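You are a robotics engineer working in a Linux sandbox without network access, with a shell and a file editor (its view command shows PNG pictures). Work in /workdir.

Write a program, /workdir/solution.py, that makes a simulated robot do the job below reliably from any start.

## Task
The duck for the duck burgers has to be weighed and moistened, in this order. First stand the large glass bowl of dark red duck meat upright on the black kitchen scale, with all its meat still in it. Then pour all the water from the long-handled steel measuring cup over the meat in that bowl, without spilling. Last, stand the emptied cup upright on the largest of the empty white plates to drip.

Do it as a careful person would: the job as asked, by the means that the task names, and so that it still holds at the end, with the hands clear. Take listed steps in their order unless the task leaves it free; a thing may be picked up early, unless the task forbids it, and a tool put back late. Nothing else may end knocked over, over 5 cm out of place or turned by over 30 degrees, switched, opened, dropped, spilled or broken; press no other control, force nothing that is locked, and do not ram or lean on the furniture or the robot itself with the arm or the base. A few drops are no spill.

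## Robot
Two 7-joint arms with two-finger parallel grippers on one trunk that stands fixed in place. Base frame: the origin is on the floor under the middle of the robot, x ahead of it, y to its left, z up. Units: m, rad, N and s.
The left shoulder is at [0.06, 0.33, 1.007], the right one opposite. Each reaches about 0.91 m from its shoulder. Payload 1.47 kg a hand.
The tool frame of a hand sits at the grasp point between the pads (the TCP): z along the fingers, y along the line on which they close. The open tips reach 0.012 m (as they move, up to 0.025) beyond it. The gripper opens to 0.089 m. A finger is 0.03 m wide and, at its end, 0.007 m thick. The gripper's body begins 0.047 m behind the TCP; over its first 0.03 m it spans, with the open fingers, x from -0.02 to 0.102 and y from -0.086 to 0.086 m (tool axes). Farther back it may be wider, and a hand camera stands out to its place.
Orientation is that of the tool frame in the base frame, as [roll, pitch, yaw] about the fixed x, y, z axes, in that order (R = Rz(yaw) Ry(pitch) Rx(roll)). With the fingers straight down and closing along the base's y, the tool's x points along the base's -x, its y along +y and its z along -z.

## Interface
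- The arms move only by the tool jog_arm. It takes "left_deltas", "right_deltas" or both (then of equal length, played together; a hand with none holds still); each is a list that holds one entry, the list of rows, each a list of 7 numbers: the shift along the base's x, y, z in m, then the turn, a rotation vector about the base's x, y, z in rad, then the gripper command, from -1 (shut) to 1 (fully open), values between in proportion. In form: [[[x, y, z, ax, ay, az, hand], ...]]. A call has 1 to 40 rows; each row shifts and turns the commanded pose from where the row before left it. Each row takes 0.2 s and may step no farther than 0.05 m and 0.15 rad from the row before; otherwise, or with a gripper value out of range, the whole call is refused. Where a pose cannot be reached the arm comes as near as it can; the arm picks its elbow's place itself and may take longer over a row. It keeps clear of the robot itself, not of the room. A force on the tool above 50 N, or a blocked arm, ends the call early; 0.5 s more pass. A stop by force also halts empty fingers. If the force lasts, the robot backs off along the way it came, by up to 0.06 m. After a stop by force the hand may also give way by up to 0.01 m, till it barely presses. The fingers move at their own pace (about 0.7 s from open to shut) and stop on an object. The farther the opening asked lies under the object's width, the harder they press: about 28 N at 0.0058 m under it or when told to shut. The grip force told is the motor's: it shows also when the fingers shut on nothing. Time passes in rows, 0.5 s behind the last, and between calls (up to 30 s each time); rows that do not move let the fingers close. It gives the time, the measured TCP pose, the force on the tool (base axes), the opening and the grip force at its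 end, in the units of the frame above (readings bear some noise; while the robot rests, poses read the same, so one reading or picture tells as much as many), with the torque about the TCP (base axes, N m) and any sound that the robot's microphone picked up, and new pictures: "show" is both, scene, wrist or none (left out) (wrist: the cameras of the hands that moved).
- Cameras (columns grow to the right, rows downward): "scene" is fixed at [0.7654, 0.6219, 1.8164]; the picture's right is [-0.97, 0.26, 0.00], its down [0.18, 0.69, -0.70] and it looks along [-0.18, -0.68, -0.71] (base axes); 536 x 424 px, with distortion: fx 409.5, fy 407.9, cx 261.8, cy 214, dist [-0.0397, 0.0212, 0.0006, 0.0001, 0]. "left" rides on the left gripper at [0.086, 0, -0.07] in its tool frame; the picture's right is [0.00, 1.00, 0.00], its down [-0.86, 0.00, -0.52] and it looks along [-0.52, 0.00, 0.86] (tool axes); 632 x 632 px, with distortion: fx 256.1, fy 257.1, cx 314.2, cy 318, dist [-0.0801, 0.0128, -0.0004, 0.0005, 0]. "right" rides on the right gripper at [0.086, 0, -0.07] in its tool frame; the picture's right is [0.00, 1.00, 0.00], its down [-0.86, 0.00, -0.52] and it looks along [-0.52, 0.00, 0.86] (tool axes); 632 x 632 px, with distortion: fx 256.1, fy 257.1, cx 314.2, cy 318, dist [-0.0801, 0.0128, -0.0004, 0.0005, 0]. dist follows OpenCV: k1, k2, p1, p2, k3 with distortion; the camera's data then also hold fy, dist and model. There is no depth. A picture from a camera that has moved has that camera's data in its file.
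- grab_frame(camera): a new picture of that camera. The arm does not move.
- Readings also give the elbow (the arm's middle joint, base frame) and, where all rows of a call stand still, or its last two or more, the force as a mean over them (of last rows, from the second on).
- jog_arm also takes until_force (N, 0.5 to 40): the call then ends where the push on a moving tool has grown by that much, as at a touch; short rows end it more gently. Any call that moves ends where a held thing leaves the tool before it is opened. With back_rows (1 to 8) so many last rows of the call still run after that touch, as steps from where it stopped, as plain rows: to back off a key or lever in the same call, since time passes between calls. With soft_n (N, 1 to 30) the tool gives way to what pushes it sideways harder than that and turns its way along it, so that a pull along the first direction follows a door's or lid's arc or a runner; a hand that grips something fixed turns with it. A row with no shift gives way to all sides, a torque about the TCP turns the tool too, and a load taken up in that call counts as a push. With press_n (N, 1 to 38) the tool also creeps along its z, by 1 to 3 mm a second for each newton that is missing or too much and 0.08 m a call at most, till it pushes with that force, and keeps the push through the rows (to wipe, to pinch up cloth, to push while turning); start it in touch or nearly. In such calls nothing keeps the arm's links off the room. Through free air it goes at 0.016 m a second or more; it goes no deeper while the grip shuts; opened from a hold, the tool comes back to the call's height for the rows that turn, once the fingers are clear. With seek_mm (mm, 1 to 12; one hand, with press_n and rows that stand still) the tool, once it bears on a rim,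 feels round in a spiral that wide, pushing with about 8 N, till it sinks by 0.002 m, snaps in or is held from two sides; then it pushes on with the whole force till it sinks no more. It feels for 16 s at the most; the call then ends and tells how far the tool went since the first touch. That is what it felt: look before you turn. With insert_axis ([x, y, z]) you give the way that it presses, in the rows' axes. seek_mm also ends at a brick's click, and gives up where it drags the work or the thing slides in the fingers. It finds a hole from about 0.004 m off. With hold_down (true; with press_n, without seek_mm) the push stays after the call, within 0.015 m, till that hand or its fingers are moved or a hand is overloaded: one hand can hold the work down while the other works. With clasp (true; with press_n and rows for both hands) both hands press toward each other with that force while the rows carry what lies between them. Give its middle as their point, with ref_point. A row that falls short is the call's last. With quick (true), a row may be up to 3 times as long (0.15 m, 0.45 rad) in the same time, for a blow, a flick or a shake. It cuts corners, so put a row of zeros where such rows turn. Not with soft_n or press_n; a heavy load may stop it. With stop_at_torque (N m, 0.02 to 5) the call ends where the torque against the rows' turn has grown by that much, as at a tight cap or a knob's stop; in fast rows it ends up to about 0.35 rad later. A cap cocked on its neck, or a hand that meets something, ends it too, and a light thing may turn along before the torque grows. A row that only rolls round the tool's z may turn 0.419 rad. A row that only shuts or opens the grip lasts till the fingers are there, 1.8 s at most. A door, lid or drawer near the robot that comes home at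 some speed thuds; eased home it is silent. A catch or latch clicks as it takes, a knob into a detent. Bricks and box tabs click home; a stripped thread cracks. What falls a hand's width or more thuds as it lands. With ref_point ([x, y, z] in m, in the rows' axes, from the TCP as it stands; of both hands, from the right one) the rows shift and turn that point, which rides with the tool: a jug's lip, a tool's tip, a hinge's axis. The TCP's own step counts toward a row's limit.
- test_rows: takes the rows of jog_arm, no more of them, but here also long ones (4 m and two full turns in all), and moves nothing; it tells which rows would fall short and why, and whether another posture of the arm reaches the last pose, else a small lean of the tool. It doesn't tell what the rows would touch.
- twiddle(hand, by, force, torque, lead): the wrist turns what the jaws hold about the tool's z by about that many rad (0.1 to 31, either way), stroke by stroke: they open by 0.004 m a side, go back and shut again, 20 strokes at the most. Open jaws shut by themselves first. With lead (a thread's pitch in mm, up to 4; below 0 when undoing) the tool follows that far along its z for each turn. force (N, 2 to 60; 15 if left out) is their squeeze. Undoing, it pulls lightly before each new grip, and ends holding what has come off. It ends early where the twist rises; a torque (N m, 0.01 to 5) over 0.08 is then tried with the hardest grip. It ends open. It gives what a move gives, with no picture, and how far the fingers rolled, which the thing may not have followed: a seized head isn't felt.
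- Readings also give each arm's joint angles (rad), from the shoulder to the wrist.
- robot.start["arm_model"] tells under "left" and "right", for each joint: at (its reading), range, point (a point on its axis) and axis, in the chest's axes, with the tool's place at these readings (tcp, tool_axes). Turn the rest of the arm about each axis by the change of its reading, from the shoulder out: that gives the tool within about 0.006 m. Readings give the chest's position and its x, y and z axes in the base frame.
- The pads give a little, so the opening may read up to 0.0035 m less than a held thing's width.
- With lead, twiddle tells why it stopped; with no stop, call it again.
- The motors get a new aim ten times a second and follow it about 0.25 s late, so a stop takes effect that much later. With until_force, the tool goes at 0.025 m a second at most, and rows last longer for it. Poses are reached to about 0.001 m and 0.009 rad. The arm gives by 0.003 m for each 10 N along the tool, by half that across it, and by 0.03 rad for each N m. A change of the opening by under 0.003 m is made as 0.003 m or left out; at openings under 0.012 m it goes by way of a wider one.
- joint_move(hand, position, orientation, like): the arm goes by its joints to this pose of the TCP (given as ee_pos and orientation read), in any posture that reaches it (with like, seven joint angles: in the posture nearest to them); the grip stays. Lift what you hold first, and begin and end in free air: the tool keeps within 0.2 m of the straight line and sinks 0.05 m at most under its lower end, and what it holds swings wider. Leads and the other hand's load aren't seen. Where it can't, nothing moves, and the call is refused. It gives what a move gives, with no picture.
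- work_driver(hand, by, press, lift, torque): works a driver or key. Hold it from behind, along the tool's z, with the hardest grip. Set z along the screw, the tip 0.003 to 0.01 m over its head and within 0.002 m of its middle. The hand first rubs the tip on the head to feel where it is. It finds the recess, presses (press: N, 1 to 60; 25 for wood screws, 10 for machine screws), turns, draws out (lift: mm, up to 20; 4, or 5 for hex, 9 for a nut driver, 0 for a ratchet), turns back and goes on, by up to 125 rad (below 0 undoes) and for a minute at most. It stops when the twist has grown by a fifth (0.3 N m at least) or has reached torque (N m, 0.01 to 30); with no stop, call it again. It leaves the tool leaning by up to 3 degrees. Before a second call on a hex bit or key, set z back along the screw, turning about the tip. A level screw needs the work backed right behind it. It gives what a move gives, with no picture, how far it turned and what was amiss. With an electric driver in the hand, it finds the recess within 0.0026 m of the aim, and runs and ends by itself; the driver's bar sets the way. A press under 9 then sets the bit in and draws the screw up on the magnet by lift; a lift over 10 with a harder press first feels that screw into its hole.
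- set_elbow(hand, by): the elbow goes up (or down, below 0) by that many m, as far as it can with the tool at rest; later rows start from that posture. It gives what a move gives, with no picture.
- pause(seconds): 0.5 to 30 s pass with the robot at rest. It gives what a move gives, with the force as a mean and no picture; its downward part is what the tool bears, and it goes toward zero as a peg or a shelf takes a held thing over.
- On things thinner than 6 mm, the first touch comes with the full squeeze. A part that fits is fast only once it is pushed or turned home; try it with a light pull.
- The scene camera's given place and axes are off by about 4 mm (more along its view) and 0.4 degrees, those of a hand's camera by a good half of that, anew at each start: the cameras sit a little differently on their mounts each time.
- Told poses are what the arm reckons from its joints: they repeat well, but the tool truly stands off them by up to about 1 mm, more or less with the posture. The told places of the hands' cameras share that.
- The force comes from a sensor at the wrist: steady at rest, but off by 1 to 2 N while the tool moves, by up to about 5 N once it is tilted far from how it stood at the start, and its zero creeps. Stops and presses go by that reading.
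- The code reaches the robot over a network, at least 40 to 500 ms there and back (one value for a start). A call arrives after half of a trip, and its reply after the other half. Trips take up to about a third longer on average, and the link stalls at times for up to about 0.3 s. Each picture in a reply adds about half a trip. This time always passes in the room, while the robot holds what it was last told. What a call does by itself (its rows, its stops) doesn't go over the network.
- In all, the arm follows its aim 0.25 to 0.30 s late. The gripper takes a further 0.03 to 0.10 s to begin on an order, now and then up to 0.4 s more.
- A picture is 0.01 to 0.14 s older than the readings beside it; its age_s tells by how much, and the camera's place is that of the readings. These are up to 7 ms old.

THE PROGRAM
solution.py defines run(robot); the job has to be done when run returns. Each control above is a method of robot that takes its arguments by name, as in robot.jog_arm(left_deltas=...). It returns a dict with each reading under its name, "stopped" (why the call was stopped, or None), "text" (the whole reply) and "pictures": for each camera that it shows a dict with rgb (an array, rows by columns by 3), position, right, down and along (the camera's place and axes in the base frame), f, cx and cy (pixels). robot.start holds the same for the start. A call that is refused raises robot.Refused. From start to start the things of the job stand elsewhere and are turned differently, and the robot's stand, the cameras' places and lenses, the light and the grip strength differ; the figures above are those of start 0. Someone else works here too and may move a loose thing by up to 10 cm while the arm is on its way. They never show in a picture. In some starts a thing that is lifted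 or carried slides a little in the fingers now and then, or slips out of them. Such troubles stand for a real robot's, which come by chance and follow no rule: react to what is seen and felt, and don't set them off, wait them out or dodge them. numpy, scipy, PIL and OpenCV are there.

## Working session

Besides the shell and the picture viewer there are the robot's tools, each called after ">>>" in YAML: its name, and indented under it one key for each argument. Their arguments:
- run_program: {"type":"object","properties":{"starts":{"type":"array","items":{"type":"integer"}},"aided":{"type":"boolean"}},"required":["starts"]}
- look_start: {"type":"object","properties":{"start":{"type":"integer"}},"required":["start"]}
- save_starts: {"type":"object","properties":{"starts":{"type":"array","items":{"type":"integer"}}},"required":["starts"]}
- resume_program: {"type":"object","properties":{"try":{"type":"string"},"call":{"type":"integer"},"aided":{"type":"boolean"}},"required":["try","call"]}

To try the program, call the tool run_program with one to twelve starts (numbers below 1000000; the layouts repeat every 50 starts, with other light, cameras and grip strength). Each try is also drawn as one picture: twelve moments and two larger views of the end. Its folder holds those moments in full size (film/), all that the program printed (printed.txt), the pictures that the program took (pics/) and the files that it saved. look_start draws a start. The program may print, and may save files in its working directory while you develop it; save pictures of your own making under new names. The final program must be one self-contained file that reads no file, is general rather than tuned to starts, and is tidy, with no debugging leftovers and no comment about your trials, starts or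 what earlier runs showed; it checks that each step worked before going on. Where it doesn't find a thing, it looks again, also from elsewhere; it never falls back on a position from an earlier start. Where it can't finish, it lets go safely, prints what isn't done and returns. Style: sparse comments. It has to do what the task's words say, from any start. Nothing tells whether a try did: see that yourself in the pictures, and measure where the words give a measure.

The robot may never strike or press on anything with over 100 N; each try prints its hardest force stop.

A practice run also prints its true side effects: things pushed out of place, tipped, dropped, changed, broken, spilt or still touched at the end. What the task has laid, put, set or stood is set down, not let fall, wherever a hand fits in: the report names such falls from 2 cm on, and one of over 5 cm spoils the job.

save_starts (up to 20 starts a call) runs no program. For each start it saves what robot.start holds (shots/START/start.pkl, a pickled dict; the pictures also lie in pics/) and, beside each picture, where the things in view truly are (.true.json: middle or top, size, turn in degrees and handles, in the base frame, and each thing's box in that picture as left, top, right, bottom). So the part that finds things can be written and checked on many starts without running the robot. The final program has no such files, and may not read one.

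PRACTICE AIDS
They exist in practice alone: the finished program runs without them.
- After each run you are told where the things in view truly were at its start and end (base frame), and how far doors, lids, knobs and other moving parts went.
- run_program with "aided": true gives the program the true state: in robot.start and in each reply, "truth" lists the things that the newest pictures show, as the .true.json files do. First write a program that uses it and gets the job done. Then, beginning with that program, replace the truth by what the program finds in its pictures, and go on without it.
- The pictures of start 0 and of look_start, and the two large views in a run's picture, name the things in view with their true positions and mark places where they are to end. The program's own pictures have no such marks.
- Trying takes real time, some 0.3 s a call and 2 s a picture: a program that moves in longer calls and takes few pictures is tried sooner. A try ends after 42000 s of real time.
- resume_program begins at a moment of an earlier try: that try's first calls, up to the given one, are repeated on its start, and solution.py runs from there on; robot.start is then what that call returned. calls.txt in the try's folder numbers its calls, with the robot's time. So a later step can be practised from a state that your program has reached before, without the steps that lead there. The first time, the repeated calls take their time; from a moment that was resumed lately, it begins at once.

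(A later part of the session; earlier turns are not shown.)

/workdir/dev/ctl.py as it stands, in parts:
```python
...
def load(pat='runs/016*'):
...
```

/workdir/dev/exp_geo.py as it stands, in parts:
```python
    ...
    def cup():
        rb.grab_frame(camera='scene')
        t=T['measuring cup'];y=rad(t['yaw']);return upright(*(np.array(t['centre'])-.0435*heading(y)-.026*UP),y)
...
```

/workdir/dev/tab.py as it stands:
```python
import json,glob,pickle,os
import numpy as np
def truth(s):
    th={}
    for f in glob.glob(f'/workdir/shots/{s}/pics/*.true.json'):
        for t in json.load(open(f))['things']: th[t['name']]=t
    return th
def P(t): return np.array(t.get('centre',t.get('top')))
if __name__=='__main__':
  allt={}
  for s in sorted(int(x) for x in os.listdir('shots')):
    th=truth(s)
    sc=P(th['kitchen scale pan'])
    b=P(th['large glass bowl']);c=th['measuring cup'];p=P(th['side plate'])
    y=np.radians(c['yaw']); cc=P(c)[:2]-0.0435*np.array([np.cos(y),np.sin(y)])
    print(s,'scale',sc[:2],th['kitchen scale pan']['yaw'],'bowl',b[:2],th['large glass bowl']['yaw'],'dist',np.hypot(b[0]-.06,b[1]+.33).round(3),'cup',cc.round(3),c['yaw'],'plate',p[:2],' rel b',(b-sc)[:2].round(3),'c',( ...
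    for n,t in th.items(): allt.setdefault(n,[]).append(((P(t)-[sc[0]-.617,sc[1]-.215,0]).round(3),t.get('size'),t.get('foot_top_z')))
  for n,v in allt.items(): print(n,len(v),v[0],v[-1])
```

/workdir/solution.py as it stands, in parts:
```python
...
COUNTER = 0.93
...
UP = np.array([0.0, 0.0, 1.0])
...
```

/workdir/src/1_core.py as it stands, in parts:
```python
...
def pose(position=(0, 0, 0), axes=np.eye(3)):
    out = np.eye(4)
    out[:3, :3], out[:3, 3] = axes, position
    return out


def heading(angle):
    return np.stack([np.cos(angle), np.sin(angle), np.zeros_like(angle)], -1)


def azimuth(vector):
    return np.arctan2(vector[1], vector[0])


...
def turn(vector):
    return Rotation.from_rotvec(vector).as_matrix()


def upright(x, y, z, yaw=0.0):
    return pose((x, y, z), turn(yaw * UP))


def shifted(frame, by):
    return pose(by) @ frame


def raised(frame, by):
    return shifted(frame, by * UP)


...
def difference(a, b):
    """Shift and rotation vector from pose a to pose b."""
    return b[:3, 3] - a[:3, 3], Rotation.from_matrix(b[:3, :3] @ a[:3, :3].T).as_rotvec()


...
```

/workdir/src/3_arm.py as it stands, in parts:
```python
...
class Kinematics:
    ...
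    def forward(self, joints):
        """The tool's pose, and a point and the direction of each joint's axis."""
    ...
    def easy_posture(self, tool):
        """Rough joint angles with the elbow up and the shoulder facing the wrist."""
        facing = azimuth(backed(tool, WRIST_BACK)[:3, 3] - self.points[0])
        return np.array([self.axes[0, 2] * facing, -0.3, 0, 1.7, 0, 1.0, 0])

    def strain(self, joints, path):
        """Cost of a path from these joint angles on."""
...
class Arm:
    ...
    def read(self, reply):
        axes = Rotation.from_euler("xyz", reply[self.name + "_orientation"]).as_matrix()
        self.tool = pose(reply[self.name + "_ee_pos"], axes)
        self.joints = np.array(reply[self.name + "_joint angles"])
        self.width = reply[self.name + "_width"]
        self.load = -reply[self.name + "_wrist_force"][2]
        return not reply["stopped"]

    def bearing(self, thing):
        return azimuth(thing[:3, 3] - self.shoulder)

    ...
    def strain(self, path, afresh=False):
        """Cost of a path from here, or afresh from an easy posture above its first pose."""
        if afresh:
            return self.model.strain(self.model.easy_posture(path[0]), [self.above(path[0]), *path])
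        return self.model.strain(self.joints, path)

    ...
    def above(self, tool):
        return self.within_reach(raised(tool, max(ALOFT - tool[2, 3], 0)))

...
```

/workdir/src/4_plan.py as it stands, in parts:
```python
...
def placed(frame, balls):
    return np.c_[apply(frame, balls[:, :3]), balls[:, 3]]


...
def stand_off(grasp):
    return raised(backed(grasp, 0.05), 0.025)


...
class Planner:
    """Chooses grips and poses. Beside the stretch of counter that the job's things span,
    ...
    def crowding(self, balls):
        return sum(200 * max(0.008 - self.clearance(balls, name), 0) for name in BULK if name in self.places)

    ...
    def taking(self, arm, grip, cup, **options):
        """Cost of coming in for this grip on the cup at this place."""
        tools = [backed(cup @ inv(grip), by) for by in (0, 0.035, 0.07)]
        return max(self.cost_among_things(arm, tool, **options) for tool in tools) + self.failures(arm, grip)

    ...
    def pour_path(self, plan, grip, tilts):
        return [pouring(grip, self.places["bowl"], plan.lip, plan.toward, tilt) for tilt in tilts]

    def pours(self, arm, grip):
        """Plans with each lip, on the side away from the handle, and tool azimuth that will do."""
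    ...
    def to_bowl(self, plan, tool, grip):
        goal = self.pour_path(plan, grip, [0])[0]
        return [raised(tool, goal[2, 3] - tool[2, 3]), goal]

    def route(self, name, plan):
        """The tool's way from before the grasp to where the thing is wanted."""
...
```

```bash
cd /workdir && cat dev/plantest.py dev/build.sh dev/trace.py dev/log_tail.py dev/summ.py; ls runs
```

```text
import sys,time,pickle;sys.path.insert(0,'/workdir/dev')
for f in('1_core','3_arm','4_plan'): exec(open(f'/workdir/src/{f}.py').read())
from tab import truth,P
from multiprocessing import Pool
class Rb: pass
def one(s):
    rb=Rb();rb.start=pickle.load(open(f'/workdir/shots/{s}/start.pkl','rb'));th=truth(s)
    arms=[Arm(rb,'right'),Arm(rb,'left')]
    b=th['large glass bowl'];bowl=upright(*P(b)[:2],COUNTER);pan=upright(*P(th['kitchen scale pan']))
    c=th['measuring cup'];y=rad(c['yaw']);cup=upright(*(P(c)-.0435*heading(y))[:2],COUNTER,y);plate=upright(*P(th['side plate'])[:2],COUNTER)
    e=circle(1,0,30)*[.034,.018,0];meat=apply(upright(*P(b),rad(b['yaw'])),np.vstack([e+[0,k*.034,0] for k in(-1,0,1)]))[:,:2]
    pl=Planner(arms,dict(bowl=bowl,cup=cup,plate=plate,scale=shifted(pan,[.018,0,-.018]),herbs=shifted(pan,[.018,-.465,-.018])))
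    t=time.time();ps=pl.bowl_plans(meat,arms[0]);p=pl.choose('bowl',ps,True)
    o=f"{s} {p.cost:.1f}{p.arm.name[0]} | "
    pl.places['bowl']=pan
    def desc(p):
        g=pl.places['cup']@inv(p.grip);az=azimuth(g[:3,2]);ah=azimuth(inv(p.grip)[:3,2])
        d=f"{p.cost:.1f}({2*p.arm.strain(pl.route('cup',p),True):.1f}){p.arm.name[0]} az{np.degrees(az):.0f} h{-np.degrees(ah):.0f}"
        if p.lip is not None: return d+f" lip{np.degrees(wrap(p.lip-ah)):.0f} as{np.degrees(p.toward-p.arm.bearing(pan)):.0f}"
        return d+f" l{np.degrees(np.arccos(-g[2,2])):.0f} d{(.982-g[2,3])*1000:.0f} >az{np.degrees(azimuth(p.goal[:3,2])):.0f}"
    t=time.time()
    for k in range(3):
        p=pl.choose('cup',pl.pour_plans(),True)
        if p is None: return o+'NONE'
        o+=desc(p)
        if p.goal is None: break
        g=pl.places['cup']@inv(p.grip)
        o+=f" dy{(p.goal[1,3]-g[1,3])*100:.0f} x{pl.passage(p.arm,p.grip,raised(g,LIFT),raised(p.goal,LIFT)):.1f} ; "
        pl.places['cup']=p.goal@p.grip
    p=pl.choose('cup',pl.cup_plans(pl.on_plate),True)
    if p is None: return o+' NOPLATE'
    g=pl.places['cup']@inv(p.grip)
    return o+' | '+desc(p)+f" x{pl.passage(p.arm,p.grip,raised(g,.04),raised(p.goal,.034)):.1f} {time.time()-t:.0f}s"
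if __name__=='__main__':
    for o in Pool(4).map(one,range(50)): print(o)
cd /workdir
cat src/1_core.py src/2_vision.py src/3_arm.py src/4_plan.py src/5_job.py > solution.py
[ "$1" = dev ] && cat dev/log_tail.py dev/trace.py >> solution.py
python3 -m py_compile solution.py; wc -l solution.py


def _wrap(cls,name,show):
    f=getattr(cls,name)
    def g(self,*a,**k):
        try: r=f(self,*a,**k)
        except Trouble as e:
            if name in('advance','let_go'): print('RETRY',name,e)
            raise
        o=show(self,r,*a)
        if o: print(o)
        return r
    setattr(cls,name,g)
def _err(n,p):
    if n not in _TRUTH: return ''
    T=_true_pose(n,_TRUTH[n]);return f" err{((p[:2,3]-T[:2,3]-[.018*(n=='scale'),0])*1000).round().astype(int).tolist()}"
def _cands(s,r,n,*a):
    b=max(r,key=lambda f:f[0]);return f"  see {n} {b[0]:.2f} {b[1][:3,3].round(3).tolist()} yaw{np.degrees(azimuth(b[1][:3,0])):.0f}{_err(n,b[1])}"+(' MISS' if b[0]<=LOOKS[n].enough else '')
def _inh(s,r,n,tool,grip):
    if r is None: return 'NOTE in_hand none '+n
    a,b=difference(inv(grip),inv(r));return f"  inhand {n} {norm(a)*1000:.0f}mm {np.degrees(norm(b)):.0f}deg"
def _plan(s,r,*a):
    if r: p=r;return f"plan {p.arm.name} c{p.cost:.1f} az{np.degrees(azimuth(p.grasp[:3,2])):.0f} lean{np.degrees(np.arccos(-p.grasp[2,2])):.0f} z{p.grasp[2,3]:.3f}"+(f" lip{np.degrees(p.lip):.0f} to{np.degrees(p.toward):.0f}" if p.lip is not None else '')
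_wrap(View,'candidates',_cands);_wrap(View,'in_hand',_inh);_wrap(View,'meat',lambda s,r,*a:f'  meat {len(r)}')
_wrap(Planner,'choose',_plan)
_wrap(Job,'advance',lambda *a:None);_wrap(Job,'let_go',lambda *a:None);_wrap(Job,'check_grip',lambda s,r:'NOTE slid' if r else None)


import pickle, traceback
_NAMES={'bowl':'large glass bowl','scale':'kitchen scale pan','cup':'measuring cup','plate':'side plate'}
_TRUTH={}
def _true_pose(name,t):
    c=np.array(t.get('centre',t.get('top')))
    if name=='cup':
        y=rad(t['yaw']);return upright(*(c-.0435*heading(y)-.026*UP),y)
    if name=='bowl': return upright(*(c-.038*UP))
    if name=='plate': return upright(c[0],c[1],COUNTER)
    return upright(*c)
class _Spy:
    def __init__(s,robot):
        s.robot=robot;s.start=robot.start;s.Refused=robot.Refused;s.meta=[];s.moves=[];s.n=0;s.last=robot.start;s.shown={};s.note(robot.start)
    def note(s,r):
        for t in r.get('truth',[]):
            for k,v in _NAMES.items():
                if t['name']==v: _TRUTH[k]=t
    def __getattr__(s,m):
        def call(**k):
            s.n+=1
            r=getattr(s.robot,m)(**k);s.note(r)
            if m=='grab_frame':
                tag='/'.join(f.name for f in traceback.extract_stack()[-6:-2] if f.name not in('run','_run','<module>'))
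                s.meta.append(dict(tag=tag,camera=k['camera'],truth=dict(_TRUTH),state={a:b for a,b in s.last.items() if a not in('pictures','text','truth','arm_model')}))
                print('  pic',len(s.meta)-1,k['camera'],tag)
            elif m=='test_rows': print('  test',r['text'])
            else:
                s.moves.append((m,k,*[{a:b for a,b in x.items() if a not in('pictures','text','truth','arm_model')} for x in(s.last,r)]))
                s.last=r;a=k.get('hand') or ('left' if 'left_deltas' in k else 'right' if 'right_deltas' in k else s.a);s.a=a
                o=f"  {r['time']} {m[:5]} {a[0]} p{np.round(r[a+'_ee_pos'],3).tolist()} q{np.round(r[a+'_joint angles'],1).tolist()} e{r[a+'_elbow'][2]:.2f} w{r[a+'_width']} g{r[a+'_grasp_force']} f{r[a+'_wrist_force']}".replace(', ',' ')
                T=pose(r[a+'_ee_pos'],Rotation.from_euler('xyz',r[a+'_orientation']).as_matrix())
                for n,t in _TRUTH.items():
                    v=(t.get('centre',t.get('top'))[:2 if n=='plate' else 3],t.get('tilt') or 0)
                    if s.shown.get(n)!=v:
                        s.shown[n]=v;o+=f" |{n}{v[0]} t{v[1]}".replace(', ',' ')
                        if r[a+'_grasp_force']>5: o+=f" in{(apply(inv(T),t.get('centre',t.get('top')))*1000).round().astype(int).tolist()}"
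                if r['stopped']: o+=' STOP '+r['stopped'][:110]
                o+=''.join(f' {x}={r[x]}' for x in r if 'sound' in x or 'hear' in x or 'short' in x)
                print(o)
            return r
        return call
_run=run
def run(robot):
    spy=_Spy(robot)
    try: _run(spy)
    except Trouble as e: print('TROUBLE',e);print(spy.last['text']);[spy.grab_frame(camera=c) for c in('left','right','scene')]
    finally:
        pickle.dump((robot.start['arm_model'],spy.moves),open('moves.pkl','wb'));pickle.dump(spy.meta,open('meta.pkl','wb'));print(' '*2000)
import sys,re,numpy as np
for d in sys.argv[1:]:
    print('==',d);last={};pos={}
    for l in open(d+'/printed.txt'):
        if re.match(r'(RETRY|MOVED|TROUBLE|weight|plan|Not|NOTE)',l) or ('STOP' in l and 'as was ask' not in l): print('   ',re.sub(r' q\[.*?\] e[0-9.]+','',l.strip())[:170])
        for m in re.finditer(r'\|(\w+)\[([^\]]*)\] t(\S+)(?: in\[([^\]]*)\])?',l):
            n=m.group(1);p=np.array(m.group(2).split(),float)
            if m.group(4):
                v=np.array(m.group(4).split(','),float)
                if np.linalg.norm(v)<110:
                    if n not in last or np.linalg.norm(v-last[n])>4.5: print('     ',l.split()[0],n,'in',v,'t',m.group(3),'z',p[-1],re.search(r' w\S+',l).group(0));last[n]=v
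                    pos[n]=p;continue
            if n in pos and np.linalg.norm(p-pos[n])>0.006: print('      SHIFT',l.split()[0],n,pos[n],p,m.group(3))
            pos[n]=p
004_start1
005_start0
005_start1
005_start3
006_start0
007_start31
008_start1
008_start2
008_start4
008_start8
009_start10
009_start11
009_start12
009_start5
009_start6
009_start7
009_start8
009_start9
010_start13
010_start14
010_start15
010_start16
010_start18
010_start19
010_start7
010_start8
011_start15
012_start20
012_start21
012_start25
013_start17
013_start21
013_start22
013_start23
013_start24
013_start26
014_start26
014_start27
014_start28
014_start29
014_start30
014_start32
014_start33
014_start34
015_start35
015_start36
015_start37
015_start38
015_start39
015_start40
015_start41
015_start42
016_start37
016_start42
016_start43
016_start44
017_start37
017_start42
017_start45
017_start46
017_start47
017_start48
017_start49
018_start15
018_start25
018_start35
018_start39
018_start46
018_start49
018_start7
019_start15
019_start35
019_start49
019_start8
020_start15
020_start35
020_start49
020_start8
021_start49
022_start15
022_start35
022_start49
022_start7
022_start8
023_start49
```

```bash
cd /workdir && cat > dev/pt2.py <<'EOF'
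import sys,time,pickle;sys.path.insert(0,'/workdir/dev')
for f in('1_core','3_arm','4_plan'): exec(open(f'/workdir/src/{f}.py').read())
from tab import truth,P
from multiprocessing import Pool
class Rb: pass
def setup(s):
    rb=Rb();rb.start=pickle.load(open(f'/workdir/shots/{s}/start.pkl','rb'));th=truth(s)
    arms=[Arm(rb,'right'),Arm(rb,'left')]
    b=th['large glass bowl'];bowl=upright(*P(b)[:2],COUNTER);pan=upright(*P(th['kitchen scale pan']))
    c=th['measuring cup'];y=rad(c['yaw']);cup=upright(*(P(c)-.0435*heading(y))[:2],COUNTER,y);plate=upright(*P(th['side plate'])[:2],COUNTER)
    return Planner(arms,dict(bowl=pan,cup=cup,plate=plate,scale=shifted(pan,[.018,0,-.018]),herbs=shifted(pan,[.018,-.465,-.018])))
def one(s):
    pl=setup(s);cup=pl.places['cup'];o=f"{s} cup{cup[:2,3].round(2)} y{np.degrees(azimuth(cup[:3,0])):.0f} bowl{pl.places['bowl'][:2,3].round(2)}"
    for arm,(k,grip) in product(pl.arms,enumerate(CRADLES)):
        ps=pl.pours(arm,grip)
        if not ps: continue
        p=ps[0];o+=f"\n   {arm.name[0]}{k} pour{p.cost:.1f} to{np.degrees(p.toward):.0f}:"
        for az in (-45,-30,-15,0,15,30,45):
            place=upright(*cup[:3,3],rad(az)-azimuth(inv(grip)[:3,2]));pl.places['cup']=place
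            t=pl.taking(arm,grip,place,clutter=None)+pl.crowding(placed(place,CUP))
            o+=f" {az}:{min(t,99):.1f}/{min(2*arm.strain(pl.route('cup',p),True),99):.1f}" if t<99 else ''
        pl.places['cup']=cup
    return o
if __name__=='__main__':
    for o in Pool(4).map(one,range(0,14)): print(o)
EOF
OMP_NUM_THREADS=1 python3 dev/pt2.py
```

```text
0 cup[ 0.54 -0.02] y83 bowl[0.62 0.22]
   r0 pour1.5 to44: -30:0.9/0.3 -15:0.5/0.2 0:0.2/0.1 15:0.1/99.0 30:0.0/0.0 45:0.0/99.0
   r1 pour1.8 to74: -30:0.9/99.0 -15:0.5/99.0 0:0.2/99.0 15:0.1/99.0 30:0.0/99.0 45:0.0/99.0
   l0 pour2.0 to-12: -45:0.0/99.0 -30:0.0/0.1 -15:0.1/99.0 0:0.3/99.0 15:0.6/0.6 30:0.9/0.7
1 cup[0.39 0.04] y-42 bowl[0.47 0.26]
   r0 pour1.5 to56: -15:0.9/99.0 0:0.5/99.0 15:0.3/0.3 30:0.5/99.0 45:0.7/0.3
   r1 pour1.8 to101: -15:0.9/99.0 0:0.5/99.0 15:0.3/99.0 30:0.5/99.0 45:0.7/99.0
   l0 pour2.0 to6: 0:0.5/99.0 15:0.7/99.0
2 cup[ 0.43 -0.  ] y53 bowl[0.47 0.26]
   r0 pour1.5 to56: -15:0.7/99.0 0:0.4/1.4 15:0.4/99.0 30:0.7/99.0 45:0.7/1.4
   r1 pour1.8 to101: -15:0.7/99.0 0:0.4/99.0 15:0.4/99.0 30:0.7/99.0 45:0.7/99.0
   l0 pour2.0 to6: -45:0.7/0.3 -30:0.6/0.3 -15:0.3/1.3 0:0.4/99.0 15:0.7/99.0
3 cup[ 0.55 -0.04] y78 bowl[0.62 0.22]
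   r0 pour1.5 to44: -30:0.8/0.3 -15:0.5/0.2 0:0.2/0.1 15:0.1/99.0 30:0.0/0.0 45:0.0/99.0
   r1 pour1.8 to74: -30:0.8/99.0 -15:0.5/99.0 0:0.2/99.0 15:0.1/99.0 30:0.0/99.0 45:0.0/99.0
   l0 pour2.0 to-12: -45:0.0/99.0 -30:0.0/0.0 -15:0.1/99.0 0:0.3/1.7 15:0.6/0.6 30:0.9/1.5
4 cup[0.41 0.14] y-8 bowl[0.47 0.36]
   r0 pour1.7 to60: -15:1.0/0.2 0:0.6/0.3 15:0.3/0.1 30:0.1/0.0 45:0.0/99.0
   r1 pour1.7 to75: -15:1.0/0.6 0:0.6/0.8 15:0.3/0.8 30:0.1/0.2 45:0.0/99.0
   l0 pour2.0 to20: 15:0.7/99.0 30:0.8/99.0
   l1 pour2.6 to50: 15:0.7/0.0 30:0.8/0.0
5 cup[0.44 0.01] y-104 bowl[0.47 0.26]
   r0 pour1.5 to56: -15:0.7/99.0 0:0.4/1.7 15:0.3/99.0 30:0.5/99.0 45:0.5/1.4
   r1 pour1.8 to101: -15:0.7/99.0 0:0.4/99.0 15:0.3/99.0 30:0.5/99.0 45:0.5/99.0
   l0 pour2.0 to6: -45:0.7/0.3 -30:0.6/0.3 -15:0.3/1.1 0:0.4/99.0 15:0.7/99.0
6 cup[0.55 0.  ] y-17 bowl[0.62 0.22]
   r0 pour1.5 to44: -30:0.9/0.3 -15:0.5/0.3 0:0.3/0.2 15:0.1/0.1 30:0.0/99.0 45:0.0/99.0
   r1 pour1.8 to74: -30:0.9/99.0 -15:0.5/99.0 0:0.3/99.0 15:0.1/99.0 30:0.0/0.3 45:0.0/99.0
   l0 pour2.0 to-12: -45:0.0/99.0 -30:0.0/0.4 -15:0.1/99.0 0:0.3/99.0 15:0.5/1.0 30:0.9/0.5
7 cup[ 0.55 -0.06] y77 bowl[0.62 0.22]
   r0 pour1.5 to44: -30:0.8/0.2 -15:0.4/0.2 0:0.2/0.0 15:0.1/99.0 30:0.0/0.0 45:0.1/99.0
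   r1 pour1.8 to74: -30:0.8/99.0 -15:0.4/99.0 0:0.2/99.0 15:0.1/99.0 30:0.0/99.0 45:0.1/99.0
   l0 pour2.0 to-12: -45:0.0/99.0 -30:0.0/0.0 -15:0.1/99.0 0:0.3/0.7 15:0.6/1.1 30:1.0/3.8
8 cup[0.58 0.04] y-104 bowl[0.62 0.22]
   r0 pour1.5 to44: -30:1.5/0.4 -15:0.5/0.4 0:0.3/0.3 15:0.1/0.2 30:0.0/99.0 45:0.0/99.0
   r1 pour1.8 to74: -30:4.2/99.0 -15:3.7/99.0 0:3.5/99.0 15:0.4/99.0 30:0.0/99.0 45:0.0/99.0
   l0 pour2.0 to-12: -30:0.8/99.0 -15:0.1/99.0 0:0.2/99.0 15:0.4/99.0 30:0.8/0.8
9 cup[ 0.64 -0.01] y-165 bowl[0.62 0.22]
   r0 pour1.5 to44: -30:0.8/0.4 -15:0.4/0.3 0:0.2/0.3 15:0.0/0.2 30:0.0/0.0 45:0.1/1.0
   r1 pour1.8 to74: -30:0.8/99.0 -15:0.4/99.0 0:0.2/99.0 15:0.0/99.0 30:0.0/99.0 45:0.1/0.0
   l0 pour2.0 to-12: -45:1.8/99.0 -30:0.0/99.0 -15:0.1/99.0 0:0.2/1.7 15:0.4/0.6 30:0.8/0.8
10 cup[ 0.55 -0.02] y18 bowl[0.62 0.16]
   r0 pour1.5 to42: -30:0.8/99.0 -15:0.5/99.0 0:0.2/0.7 15:0.1/99.0 30:0.0/0.0 45:0.0/99.0
   r1 pour1.9 to72: -30:4.0/99.0 -15:3.7/99.0 0:1.1/99.0 15:0.1/99.0 30:0.0/99.0 45:0.0/99.0
   l0 pour2.1 to-17: -45:0.5/99.0 -30:0.0/1.2 -15:0.1/99.0 0:0.3/1.7 15:0.5/99.0 30:0.9/99.0
11 cup[ 0.68 -0.02] y112 bowl[0.62 0.26]
   r0 pour1.7 to47: -30:0.7/0.1 -15:1.7/0.0 0:0.2/0.0 15:0.0/0.0 30:1.4/99.0 45:2.4/0.3
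   r1 pour1.8 to77: -30:0.7/0.5 -15:0.4/0.8 0:0.2/2.0 15:0.0/99.0 30:1.4/1.2 45:2.4/0.0
   l0 pour1.8 to-7: -45:0.1/99.0 -30:0.0/99.0 -15:1.4/0.4 0:0.2/0.4 15:0.4/0.5 30:2.1/1.3
12 cup[ 0.64 -0.07] y93 bowl[0.62 0.22]
   r0 pour1.5 to44: -45:1.0/0.3 -30:0.6/0.3 -15:2.3/0.2 0:3.3/0.1 15:1.4/99.0 30:0.4/99.0 45:2.7/1.1
   r1 pour1.8 to74: -45:1.0/99.0 -30:0.6/99.0 -15:0.3/99.0 0:0.1/99.0 15:0.0/99.0 30:0.4/99.0 45:2.7/0.0
   l0 pour2.0 to-12: -45:0.0/99.0 -30:0.0/99.0 -15:2.1/0.5 0:3.5/1.3 15:1.9/99.0 30:1.2/2.4
13 cup[ 0.6  -0.12] y75 bowl[0.62 0.22]
   r0 pour1.5 to44: -45:0.9/0.2 -30:0.6/0.2 -15:1.2/0.1 0:3.3/1.5 15:3.6/99.0 30:7.3/99.0 45:8.0/99.0
   r1 pour1.8 to74: -45:0.9/99.0 -30:0.6/99.0 -15:0.3/99.0 0:0.1/99.0 15:0.4/0.2 30:4.1/99.0 45:5.5/0.0
   l0 pour2.0 to-12: -45:0.0/99.0 -30:0.0/1.9 -15:1.0/1.4 0:3.5/99.0 15:4.1/99.0
```

View /workdir/start0/pics/000_scene.png

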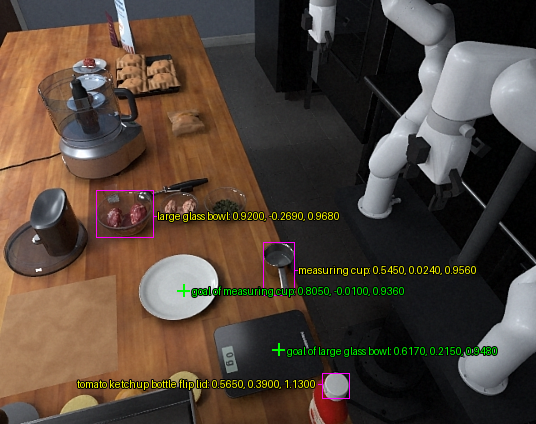

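```bash
cd /workdir && cat > dev/pt3.py <<'EOF'
import sys;sys.path.insert(0,'/workdir/dev')
from pt2 import *
def trace(arm,path):
    joints=arm.model.easy_posture(path[0]);m=arm.model
    tool,points,axes=m.forward(joints)
    for i,goal in enumerate([arm.above(path[0]),*path]):
        shift, spin = difference(tool, goal);mx=0
        for left in range(int(max(norm(shift) / 0.012, norm(spin) / 0.06)) + 1, 0, -1):
            jacobian = np.c_[np.cross(axes, tool[:3, 3] - points), axes].T
            d=pinv(jacobian) @ np.concatenate(difference(tool, goal)) / left;mx=max(mx,abs(d).max())
            joints = joints + d
            tool, points, axes = m.forward(joints)
        if i<6 or i%3==1: print('  ',i,joints.round(1),f'e{points[3,2]:.2f} d{mx:.2f}')
for s,a,k,az in [(0,0,0,15),(0,0,0,30),(0,0,1,15),(0,1,0,-15),(2,0,0,15)]:
    pl=setup(s);arm=pl.arms[a];grip=CRADLES[k];cup=pl.places['cup']
    p=pl.pours(arm,grip)[0]
    pl.places['cup']=upright(*cup[:3,3],rad(az)-azimuth(inv(grip)[:3,2]))
    print(s,a,k,az);trace(arm,pl.route('cup',p))
print(arm.model.limits.T)
EOF
OMP_NUM_THREADS=1 python3 dev/pt3.py
```

```text
0 0 0 15
   0 [ 0.2 -0.5  0.4  2.3 -0.7  0.3  0.9] e1.29 d0.11
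   1 [-0.9 -0.9  1.3  2.6 -0.7 -0.5  1.5] e1.19 d0.09
   2 [-1.2 -1.1  1.5  2.5 -0.5 -0.7  1.5] e1.15 d0.05
   3 [-0.8 -0.6  1.1  2.3 -1.  -0.2  1.4] e1.27 d0.06
   4 [-2.1 -0.6  2.5  1.3 -1.9 -0.4  2.1] e1.23 d0.33
   5 [-2.2 -0.6  2.6  1.3 -1.8 -0.4  2. ] e1.23 d0.11
   7 [-2.6 -1.4  1.9 -0.5 -1.8 -1.3  2.9] e1.04 d0.98
   10 [ 0.9  1.   2.4  5.8 -2.4 -5.2 -1.2] e1.20 d0.74
   13 [ 0.9  1.   2.5  5.9 -2.5 -5.3 -1.9] e1.19 d0.05
   16 [ 1.   1.   2.5  5.5 -2.4 -5.8 -2.6] e1.21 d0.06
0 0 0 30
   0 [ 0.5 -0.5  0.1  2.3 -0.1  0.1  0.2] e1.29 d0.12
   1 [ 0.  -0.   0.6  2.7  0.2 -0.7 -0.1] e1.30 d0.05
   2 [ 0.1  0.3  0.6  2.5  0.3 -0.8 -0.3] e1.28 d0.06
   3 [ 0.1 -0.2  0.5  2.5  0.1 -0.4  0. ] e1.30 d0.05
   4 [ 0.6  0.4  0.3  1.7  0.8 -0.2 -0.8] e1.25 d0.12
   5 [ 0.6  0.4  0.3  1.7  0.8 -0.2 -0.8] e1.25 d0.00
   7 [ 1.   0.4 -0.3  1.6  0.5  0.2 -0.7] e1.25 d0.04
   10 [ 0.9  0.6 -0.2  1.3  0.3  0.6 -1.2] e1.23 d0.04
   13 [ 0.8  0.6 -0.1  1.2  0.1  0.5 -1.9] e1.21 d0.04
   16 [ 0.7  0.5  0.   1.5 -0.  -0.  -2.3] e1.23 d0.05
0 0 1 15
   0 [ 0.2 -0.5  0.4  2.3 -0.7  0.3  0.9] e1.29 d0.11
   1 [-0.9 -0.9  1.3  2.6 -0.7 -0.5  1.5] e1.19 d0.09
   2 [-1.2 -1.1  1.5  2.5 -0.5 -0.7  1.5] e1.15 d0.05
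   3 [-0.8 -0.6  1.1  2.3 -1.  -0.2  1.4] e1.27 d0.06
   4 [-2.3 -1.   2.3  0.8 -1.4 -1.1  1.8] e1.14 d0.26
   5 [-2.4 -1.   2.3  0.7 -1.4 -1.1  1.9] e1.13 d0.11
   7 [-2.4 -1.1  2.3  0.3 -1.6 -1.1  2.6] e1.10 d0.73
   10 [-0.5 -0.4  1.1  1.5 -1.4 -1.1  1.9] e1.28 d2.74
   13 [ -6.1   2.2  -3.4   4.1 -11.5   2.2   5.2] e0.87 d10.66
   16 [-8.8 -1.   2.6  0.6 -7.7 -1.   3.8] e1.11 d0.42
0 1 0 -15
   0 [ 0.3 -0.4  0.4  2.1 -0.8  0.4  1.1] e1.30 d0.13
   1 [-0.2 -0.1  0.9  2.3 -2.   0.4  2.4] e1.30 d0.10
   2 [-0.1  0.2  0.9  2.2 -2.2  0.6  2.4] e1.29 d0.05
   3 [-0.2 -0.1  0.8  2.2 -1.6  0.3  1.9] e1.30 d0.07
   4 [ 0.1 -0.2  0.1  2.1 -2.6 -0.   2.7] e1.30 d0.09
   5 [ 0.1 -0.2  0.1  2.1 -2.6 -0.   2.7] e1.30 d0.00
   7 [-1.1 -0.3  1.1  2.1 -2.  -0.3  2.5] e1.30 d0.23
   10 [-1.5 -0.5  1.4  1.9 -1.9 -0.6  3.1] e1.27 d0.05
   13 [-1.4 -0.5  1.3  2.1 -1.6 -0.5  3.4] e1.28 d0.05
   16 [-1.5 -0.6  1.3  2.4 -0.7 -0.8  3.2] e1.26 d0.06
2 0 0 15
   0 [ 0.5 -0.7  0.4  2.4 -0.7  0.5  1. ] e1.26 d0.06
   1 [-0.3 -1.   1.1  2.8 -1.  -0.2  1.8] e1.19 d0.07
   2 [-0.7 -1.2  1.4  2.7 -0.8 -0.5  1.8] e1.13 d0.08
   3 [-0.1 -0.6  0.8  2.5 -1.   0.1  1.5] e1.26 d0.08
   4 [-1.5 -0.5  2.   1.8 -1.3 -0.6  1.5] e1.25 d0.09
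   5 [-1.5 -0.5  2.   1.8 -1.3 -0.6  1.5] e1.25 d0.00
   7 [-1.7 -0.7  2.   1.2 -1.8 -0.8  2. ] e1.21 d0.07
   10 [-1.8 -1.   1.7  1.  -1.7 -1.3  1.5] e1.16 d0.87
   13 [-1.8 22.2  5.8 33.4  0.  -8.1 -9.8] e0.73 d11.25
   16 [ -2.1  24.2   5.7  31.    0.6  -7.1 -11.9] e1.22 d0.11
[[-3.05433 -2.02458 -3.05433 -0.05236 -3.05433 -1.65806 -3.05433]
 [ 3.05433  2.05949  3.05433  3.15905  3.05433  3.10669  3.05433]]
```

```bash
cd /workdir && cat > dev/pt4.py <<'EOF'
import sys;sys.path.insert(0,'/workdir/dev')
from pt2 import *
def sq(arm,tool): return pose(tool[:3,3], turn((arm.bearing(tool) - azimuth(tool[:3,2])) * UP) @ tool[:3,:3])
def route(pl,p):
    arm=p.arm;g=pl.places['cup']@inv(p.grip);h=raised(stand_off(g),.06)
    up,goal=pl.to_bowl(p,g,p.grip)
    return [sq(arm,h),h,stand_off(g),g,up,sq(arm,up),*pl.pour_path(p,p.grip,POUR_TILTS)]
def one(s):
    pl=setup(s);cup=pl.places['cup'];o=f"{s} cup{cup[:2,3].round(2)} y{np.degrees(azimuth(cup[:3,0])):.0f} bowl{pl.places['bowl'][:2,3].round(2)}"
    for arm,(k,grip) in product(pl.arms,enumerate(CRADLES)):
        ps=pl.pours(arm,grip)
        if not ps: continue
        p=ps[0];o+=f"\n   {arm.name[0]}{k} n{len(ps)} pour{p.cost:.1f} as{np.degrees(p.toward-arm.bearing(pl.places['bowl'])):.0f}:"
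        for az in (-45,-30,-15,0,15,30,45):
            place=upright(*cup[:3,3],rad(az)-azimuth(inv(grip)[:3,2]));pl.places['cup']=place
            t=pl.taking(arm,grip,place,clutter=None)+pl.crowding(placed(place,CUP))
            r=route(pl,p)
            o+=f" {az}:{min(2*arm.strain(r,True),99):.1f}/{min(2*arm.strain(r+r[::-1],True),99):.1f}".replace('99.0','X') if t<99 else ''
        pl.places['cup']=cup
    return o
if __name__=='__main__':
    for o in Pool(4).map(one,[0,1,2,4,8,9,10,11,13]): print(o)
EOF
OMP_NUM_THREADS=1 python3 dev/pt4.py
```

```text
0 cup[ 0.54 -0.02] y83 bowl[0.62 0.22]
   r0 n9 pour1.5 as0: -30:X/X -15:1.5/1.5 0:1.7/1.7 15:1.0/1.0 30:0.5/0.5 45:0.9/0.9
   r1 n10 pour1.8 as30: -30:X/X -15:X/X 0:X/X 15:X/X 30:X/X 45:X/X
   l0 n2 pour2.0 as0: -45:X/X -30:X/X -15:X/X 0:X/X 15:X/X 30:X/X
1 cup[0.39 0.04] y-42 bowl[0.47 0.26]
   r0 n9 pour1.5 as0: -15:X/X 0:X/X 15:0.3/X 30:0.2/1.6 45:0.3/0.3
   r1 n12 pour1.8 as45: -15:X/X 0:X/X 15:X/X 30:X/X 45:X/X
   l0 n6 pour2.0 as15: 0:1.4/1.6 15:X/X
2 cup[ 0.43 -0.  ] y53 bowl[0.47 0.26]
   r0 n9 pour1.5 as0: -15:X/X 0:1.3/X 15:0.2/0.2 30:0.3/0.3 45:0.3/0.4
   r1 n12 pour1.8 as45: -15:X/X 0:X/X 15:X/X 30:X/X 45:X/X
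   l0 n7 pour2.0 as15: -45:0.4/0.4 -30:0.4/0.4 -15:0.4/0.4 0:1.7/X 15:X/X
4 cup[0.41 0.14] y-8 bowl[0.47 0.36]
   r0 n11 pour1.7 as0: -15:X/X 0:X/X 15:X/X 30:X/X 45:1.2/1.2
   r1 n13 pour1.7 as15: -15:X/X 0:X/X 15:X/X 30:X/X 45:1.2/1.2
   l0 n9 pour2.0 as15: 15:X/X 30:X/X
   l1 n3 pour2.6 as45: 15:X/X 30:X/X
8 cup[0.58 0.04] y-104 bowl[0.62 0.22]
   r0 n9 pour1.5 as0: -30:X/X -15:X/X 0:X/X 15:X/X 30:0.8/0.8 45:X/X
   r1 n10 pour1.8 as30: -30:X/X -15:X/X 0:X/X 15:X/X 30:0.9/1.0 45:X/X
   l0 n2 pour2.0 as0: -30:X/X -15:X/X 0:X/X 15:X/X 30:X/X
9 cup[ 0.64 -0.01] y-165 bowl[0.62 0.22]
   r0 n9 pour1.5 as0: -30:X/X -15:1.6/1.6 0:1.4/1.4 15:0.8/0.8 30:0.0/0.0 45:1.3/1.3
   r1 n10 pour1.8 as30: -30:X/X -15:1.6/1.6 0:1.4/1.4 15:0.8/0.8 30:0.0/0.0 45:X/X
   l0 n5 pour2.0 as0: -45:X/X -30:X/X -15:X/X 0:X/X 15:X/X 30:X/X
10 cup[ 0.55 -0.02] y18 bowl[0.62 0.16]
   r0 n9 pour1.5 as0: -30:X/X -15:X/X 0:X/X 15:1.5/1.5 30:0.5/0.6 45:1.8/1.8
   r1 n9 pour1.9 as30: -30:X/X -15:X/X 0:X/X 15:X/X 30:X/X 45:X/X
   l0 n2 pour2.1 as0: -45:X/X -30:X/X -15:X/X 0:X/X 15:X/X 30:X/X
11 cup[ 0.68 -0.02] y112 bowl[0.62 0.26]
   r0 n11 pour1.7 as0: -30:X/X -15:X/X 0:X/X 15:0.3/0.4 30:0.4/0.5 45:X/X
   r1 n10 pour1.8 as30: -30:X/X -15:X/X 0:0.3/0.4 15:0.3/0.4 30:0.4/0.5 45:X/X
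   l0 n5 pour1.8 as0: -45:X/X -30:X/X -15:X/X 0:X/X 15:X/X 30:X/X
13 cup[ 0.6  -0.12] y75 bowl[0.62 0.22]
   r0 n9 pour1.5 as0: -45:X/X -30:1.9/1.9 -15:1.7/1.7 0:1.4/1.4 15:1.0/1.0 30:0.8/0.8 45:1.8/1.8
   r1 n10 pour1.8 as30: -45:X/X -30:X/X -15:X/X 0:X/X 15:X/X 30:X/X 45:X/X
   l0 n3 pour2.0 as0: -45:3.2/X -30:1.0/1.0 -15:X/X 0:1.8/1.8 15:X/X
```

```bash
cd /workdir && cat > dev/pt4.py <<'EOF'
import sys;sys.path.insert(0,'/workdir/dev')
from pt2 import *
def one(s):
    pl=setup(s);cup=pl.places['cup'];o=f"{s:2d} cup{cup[:2,3].round(2)} y{np.degrees(azimuth(cup[:3,0])):.0f}".ljust(28)
    for arm,(k,grip) in product(pl.arms,enumerate(CRADLES)):
        ps=pl.pours(arm,grip)
        o+=f" {arm.name[0]}{k} "
        for az in range(-50,51,5):
            place=upright(*cup[:3,3],rad(az)-azimuth(inv(grip)[:3,2]));pl.places['cup']=place
            t=pl.taking(arm,grip,place,clutter=None)+pl.crowding(placed(place,CUP))
            if t>3: o+='.';continue
            n=sum(2*arm.strain(pl.route('cup',p),True)+p.cost<ps[0].cost+1.5 for p in ps)
            o+=str(min(n,9))
        pl.places['cup']=cup
    return o
if __name__=='__main__':
    for o in Pool(4).map(one,range(50)): print(o)
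EOF
time OMP_NUM_THREADS=1 python3 dev/pt4.py
```

```text
Still running in the background as job /tmp/bash_jobs.1000/16d72a6f8f85 (pid 6283).
```

```bash
cat /tmp/bash_jobs.1000/16d72a6f8f85/stdout
```

```text
 0 cup[ 0.54 -0.02] y83      r0 ...888888999922435300 r1 ...000000001300331000 l0 11112210000011111.... l1 00000000000000000....
 1 cup[0.39 0.04] y-42       r0 .......66666886534592 r1 .......00000000032303 l0 ........32211111..... l1 ........00000000.....
 2 cup[ 0.43 -0.  ] y53      r0 .....6666788564441821 r1 .....0000000003131033 l0 2330443311111111..... l1 0000000000000000.....
 3 cup[ 0.55 -0.04] y78      r0 ...888888999223033200 r1 ...000000012001041000 l0 21112000000111111.... l1 00000000000000000....
 4 cup[0.41 0.14] y-8        r0 .......99999999991235 r1 .......32222222330006 l0 ............333322... l1 ............333333...
 5 cup[0.44 0.01] y-104      r0 .....6666778865440722 r1 .....0000000000230123 l0 4233343402111111..... l1 0000000000000000.....
 6 cup[0.55 0.  ] y-17       r0 ....88888889992325000 r1 ....00000000130061000 l0 21122221000001111.... l1 00000000000000000....
 7 cup[ 0.55 -0.06] y77      r0 ...888899992224820300 r1 ...000000120003310000 l0 20102000001111000.... l1 00000000000000000....
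 8 cup[0.58 0.04] y-104      r0 ....88888888899036000 r1 ............001004009 l0 ...110210000000111... l1 ...0........000000...
 9 cup[ 0.64 -0.01] y-165    r0 ..8888888889999280112 r1 ..2212111111211038999 l0 .32020000001111111... l1 .00000000000000000...
10 cup[ 0.55 -0.02] y18      r0 ...777777888843435300 r1 .........000000330000 l0 21011210000100000.... l1 0000.....00000000....
11 cup[ 0.68 -0.02] y112     r0 ..999999999999900366. r1 ..666555433333103999. l0 333320111111111111... l1 000000000000000000...
12 cup[ 0.64 -0.07] y93      r0 .8888888....92490011. r1 .1111111122230040099. l0 33220111.....0000.... l1 00000000000000000....
13 cup[ 0.6  -0.12] y75      r0 .8889999............. r1 .000111223003541..... l0 10200111............. l1 000000000000000......
14 cup[0.66 0.  ] y137       r0 ....88888888888503333 r1 ....22211112110009999 l0 ....000000011111111.. l1 ....000000000000000..
15 cup[0.64 0.01] y-134      r0 ....88888888888892222 r1 ....22111111110079999 l0 ....400000001111111.. l1 ....000000000000000..
16 cup[0.57 0.12] y-78       r0 .......99999999999023 r1 .............33320049 l0 .......2221000000000. l1 .............0000000.
17 cup[ 0.54 -0.05] y48      r0 ...888889999224433300 r1 ...000000123002431000 l0 10122100001111100.... l1 00000000000000000....
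18 cup[ 0.56 -0.08] y-104    r0 ..7778888894340343200 r1 ..0000000000030200000 l0 0012000100000000..... l1 0000000000000000.....
19 cup[0.69 0.01] y-99       r0 .............66041233 r1 ....................9 l0 .............000000.. l1 .....................
20 cup[ 0.65 -0.02] y136     r0 ..8888888889989002222 r1 ..2222111111100009999 l0 .33200000011111111... l1 .00000000000000000...
21 cup[ 0.65 -0.16] y-178    r0 7778................. r1 0000000000000........ l0 0011................. l1 000000000000.........
22 cup[0.64 0.01] y-119      r0 .............77792222 r1 ..................999 l0 .............000000.. l1 ..................0..
23 cup[ 0.58 -0.09] y-109    r0 ..7788888894346243000 r1 ..0000000000033000009 l0 00100110000000000.... l1 00000000000000000....
24 cup[ 0.58 -0.1 ] y52      r0 ..888999999.......000 r1 ..0001112330023100009 l0 00100011110.......... l1 0000000000000000.....
25 cup[ 0.47 -0.07] y94      r0 ....67............... r1 ....0000000030....... l0 0235321.............. l1 0000000000000........
26 cup[ 0.54 -0.07] y-15     r0 ...778888893445923300 r1 ...000000000033300000 l0 1012100010000000..... l1 0000000000000000.....
27 cup[0.42 0.09] y-17       r0 .......66666678054593 r1 ...........0000002234 l0 .........32211111.... l1 ...........000000....
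28 cup[ 0.58 -0.  ] y-110    r0 ...888888889992338000 r1 ...100000001120071009 l0 021122100000011111... l1 000000000000000000...
29 cup[ 0.66 -0.06] y162     r0 ..8888888999990802222 r1 ..2221111211100429999 l0 333100111110000001... l1 000000000000000000...
30 cup[ 0.63 -0.02] y-83     r0 ......777777888480112 r1 ...............000999 l0 ......000110000000... l1 ......0.........00...
31 cup[ 0.66 -0.03] y179     r0 ..8888888889988003222 r1 ..2221111121100009999 l0 .33231111111111001... l1 .00000000000000000...
32 cup[ 0.62 -0.04] y-164    r0 ...777777788883370001 r1 ...000000000000800999 l0 ...000001100000000... l1 ...000000000000000...
33 cup[0.6  0.05] y-138      r0 ....66666666666606022 r1 ....33333333322206077 l0 0025434200000011111.. l1 0000000000000000000..
34 cup[0.61 0.04] y-17       r0 .....8888888888928111 r1 ..............1002699 l0 .....23200000001111.. l1 ..............00000..
35 cup[ 0.68 -0.11] y115     r0 .77777777888829022222 r1 .00000000000002099999 l0 00211000000000000.... l1 00000000000000000....
36 cup[ 0.6  -0.06] y-6      r0 ..999999............. r1 ..33333333330006..... l0 10020000............. l1 000000000000000......
37 cup[0.58 0.08] y-33       r0 ....99999999999990912 r1 ...........3333330299 l0 ..23330330000000001.. l1 ..000......00000000..
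38 cup[ 0.55 -0.02] y82      r0 ...888888899922435300 r1 ...000000001300331000 l0 11012210000011111.... l1 00000000000000000....
39 cup[0.51 0.09] y179       r0 ........6666667854340 r1 ........0........1640 l0 ........3402211111... l1 ........0........0...
40 cup[0.56 0.07] y-3        r0 ......888888888924800 r1 ............000100109 l0 .....22200000000011.. l1 ............0000000..
41 cup[0.67 0.1 ] y-148      r0 ..........99999999688 r1 ..................599 l0 ..........0000000111. l1 ...................0.
42 cup[0.55 0.06] y-48       r0 ....99999999999925900 r1 ....33333332333308200 l0 211012221000000011... l1 000000000000000000...
43 cup[ 0.57 -0.14] y77      r0 .88888888043......000 r1 .00000000001330000009 l0 000000000000......... l1 0000000000000000.....
44 cup[0.66 0.02] y-129      r0 ...999999999999903466 r1 ...666655443333107999 l0 3321000000001111111.. l1 0000000000000000000..
45 cup[ 0.6  -0.01] y0       r0 ...999999999990280032 r1 ...433333333330070099 l0 102033000000111111... l1 000000000000000000...
46 cup[0.45 0.03] y40        r0 ......666667866346930 r1 ......000000020313340 l0 4023053331211111..... l1 0000000000000000.....
47 cup[ 0.47 -0.04] y123     r0 ....6667........98... r1 ....00000000041321... l0 23336321............. l1 0000000000000000.....
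48 cup[ 0.64 -0.09] y171     r0 .77777788888833700112 r1 .00000000000109009999 l0 00010000000000000.... l1 00000000000000000....
49 cup[ 0.62 -0.01] y-113    r0 ...888888889999390011 r1 ...111111101112070999 l0 .21020000001111111... l1 .00000000000000000...
```

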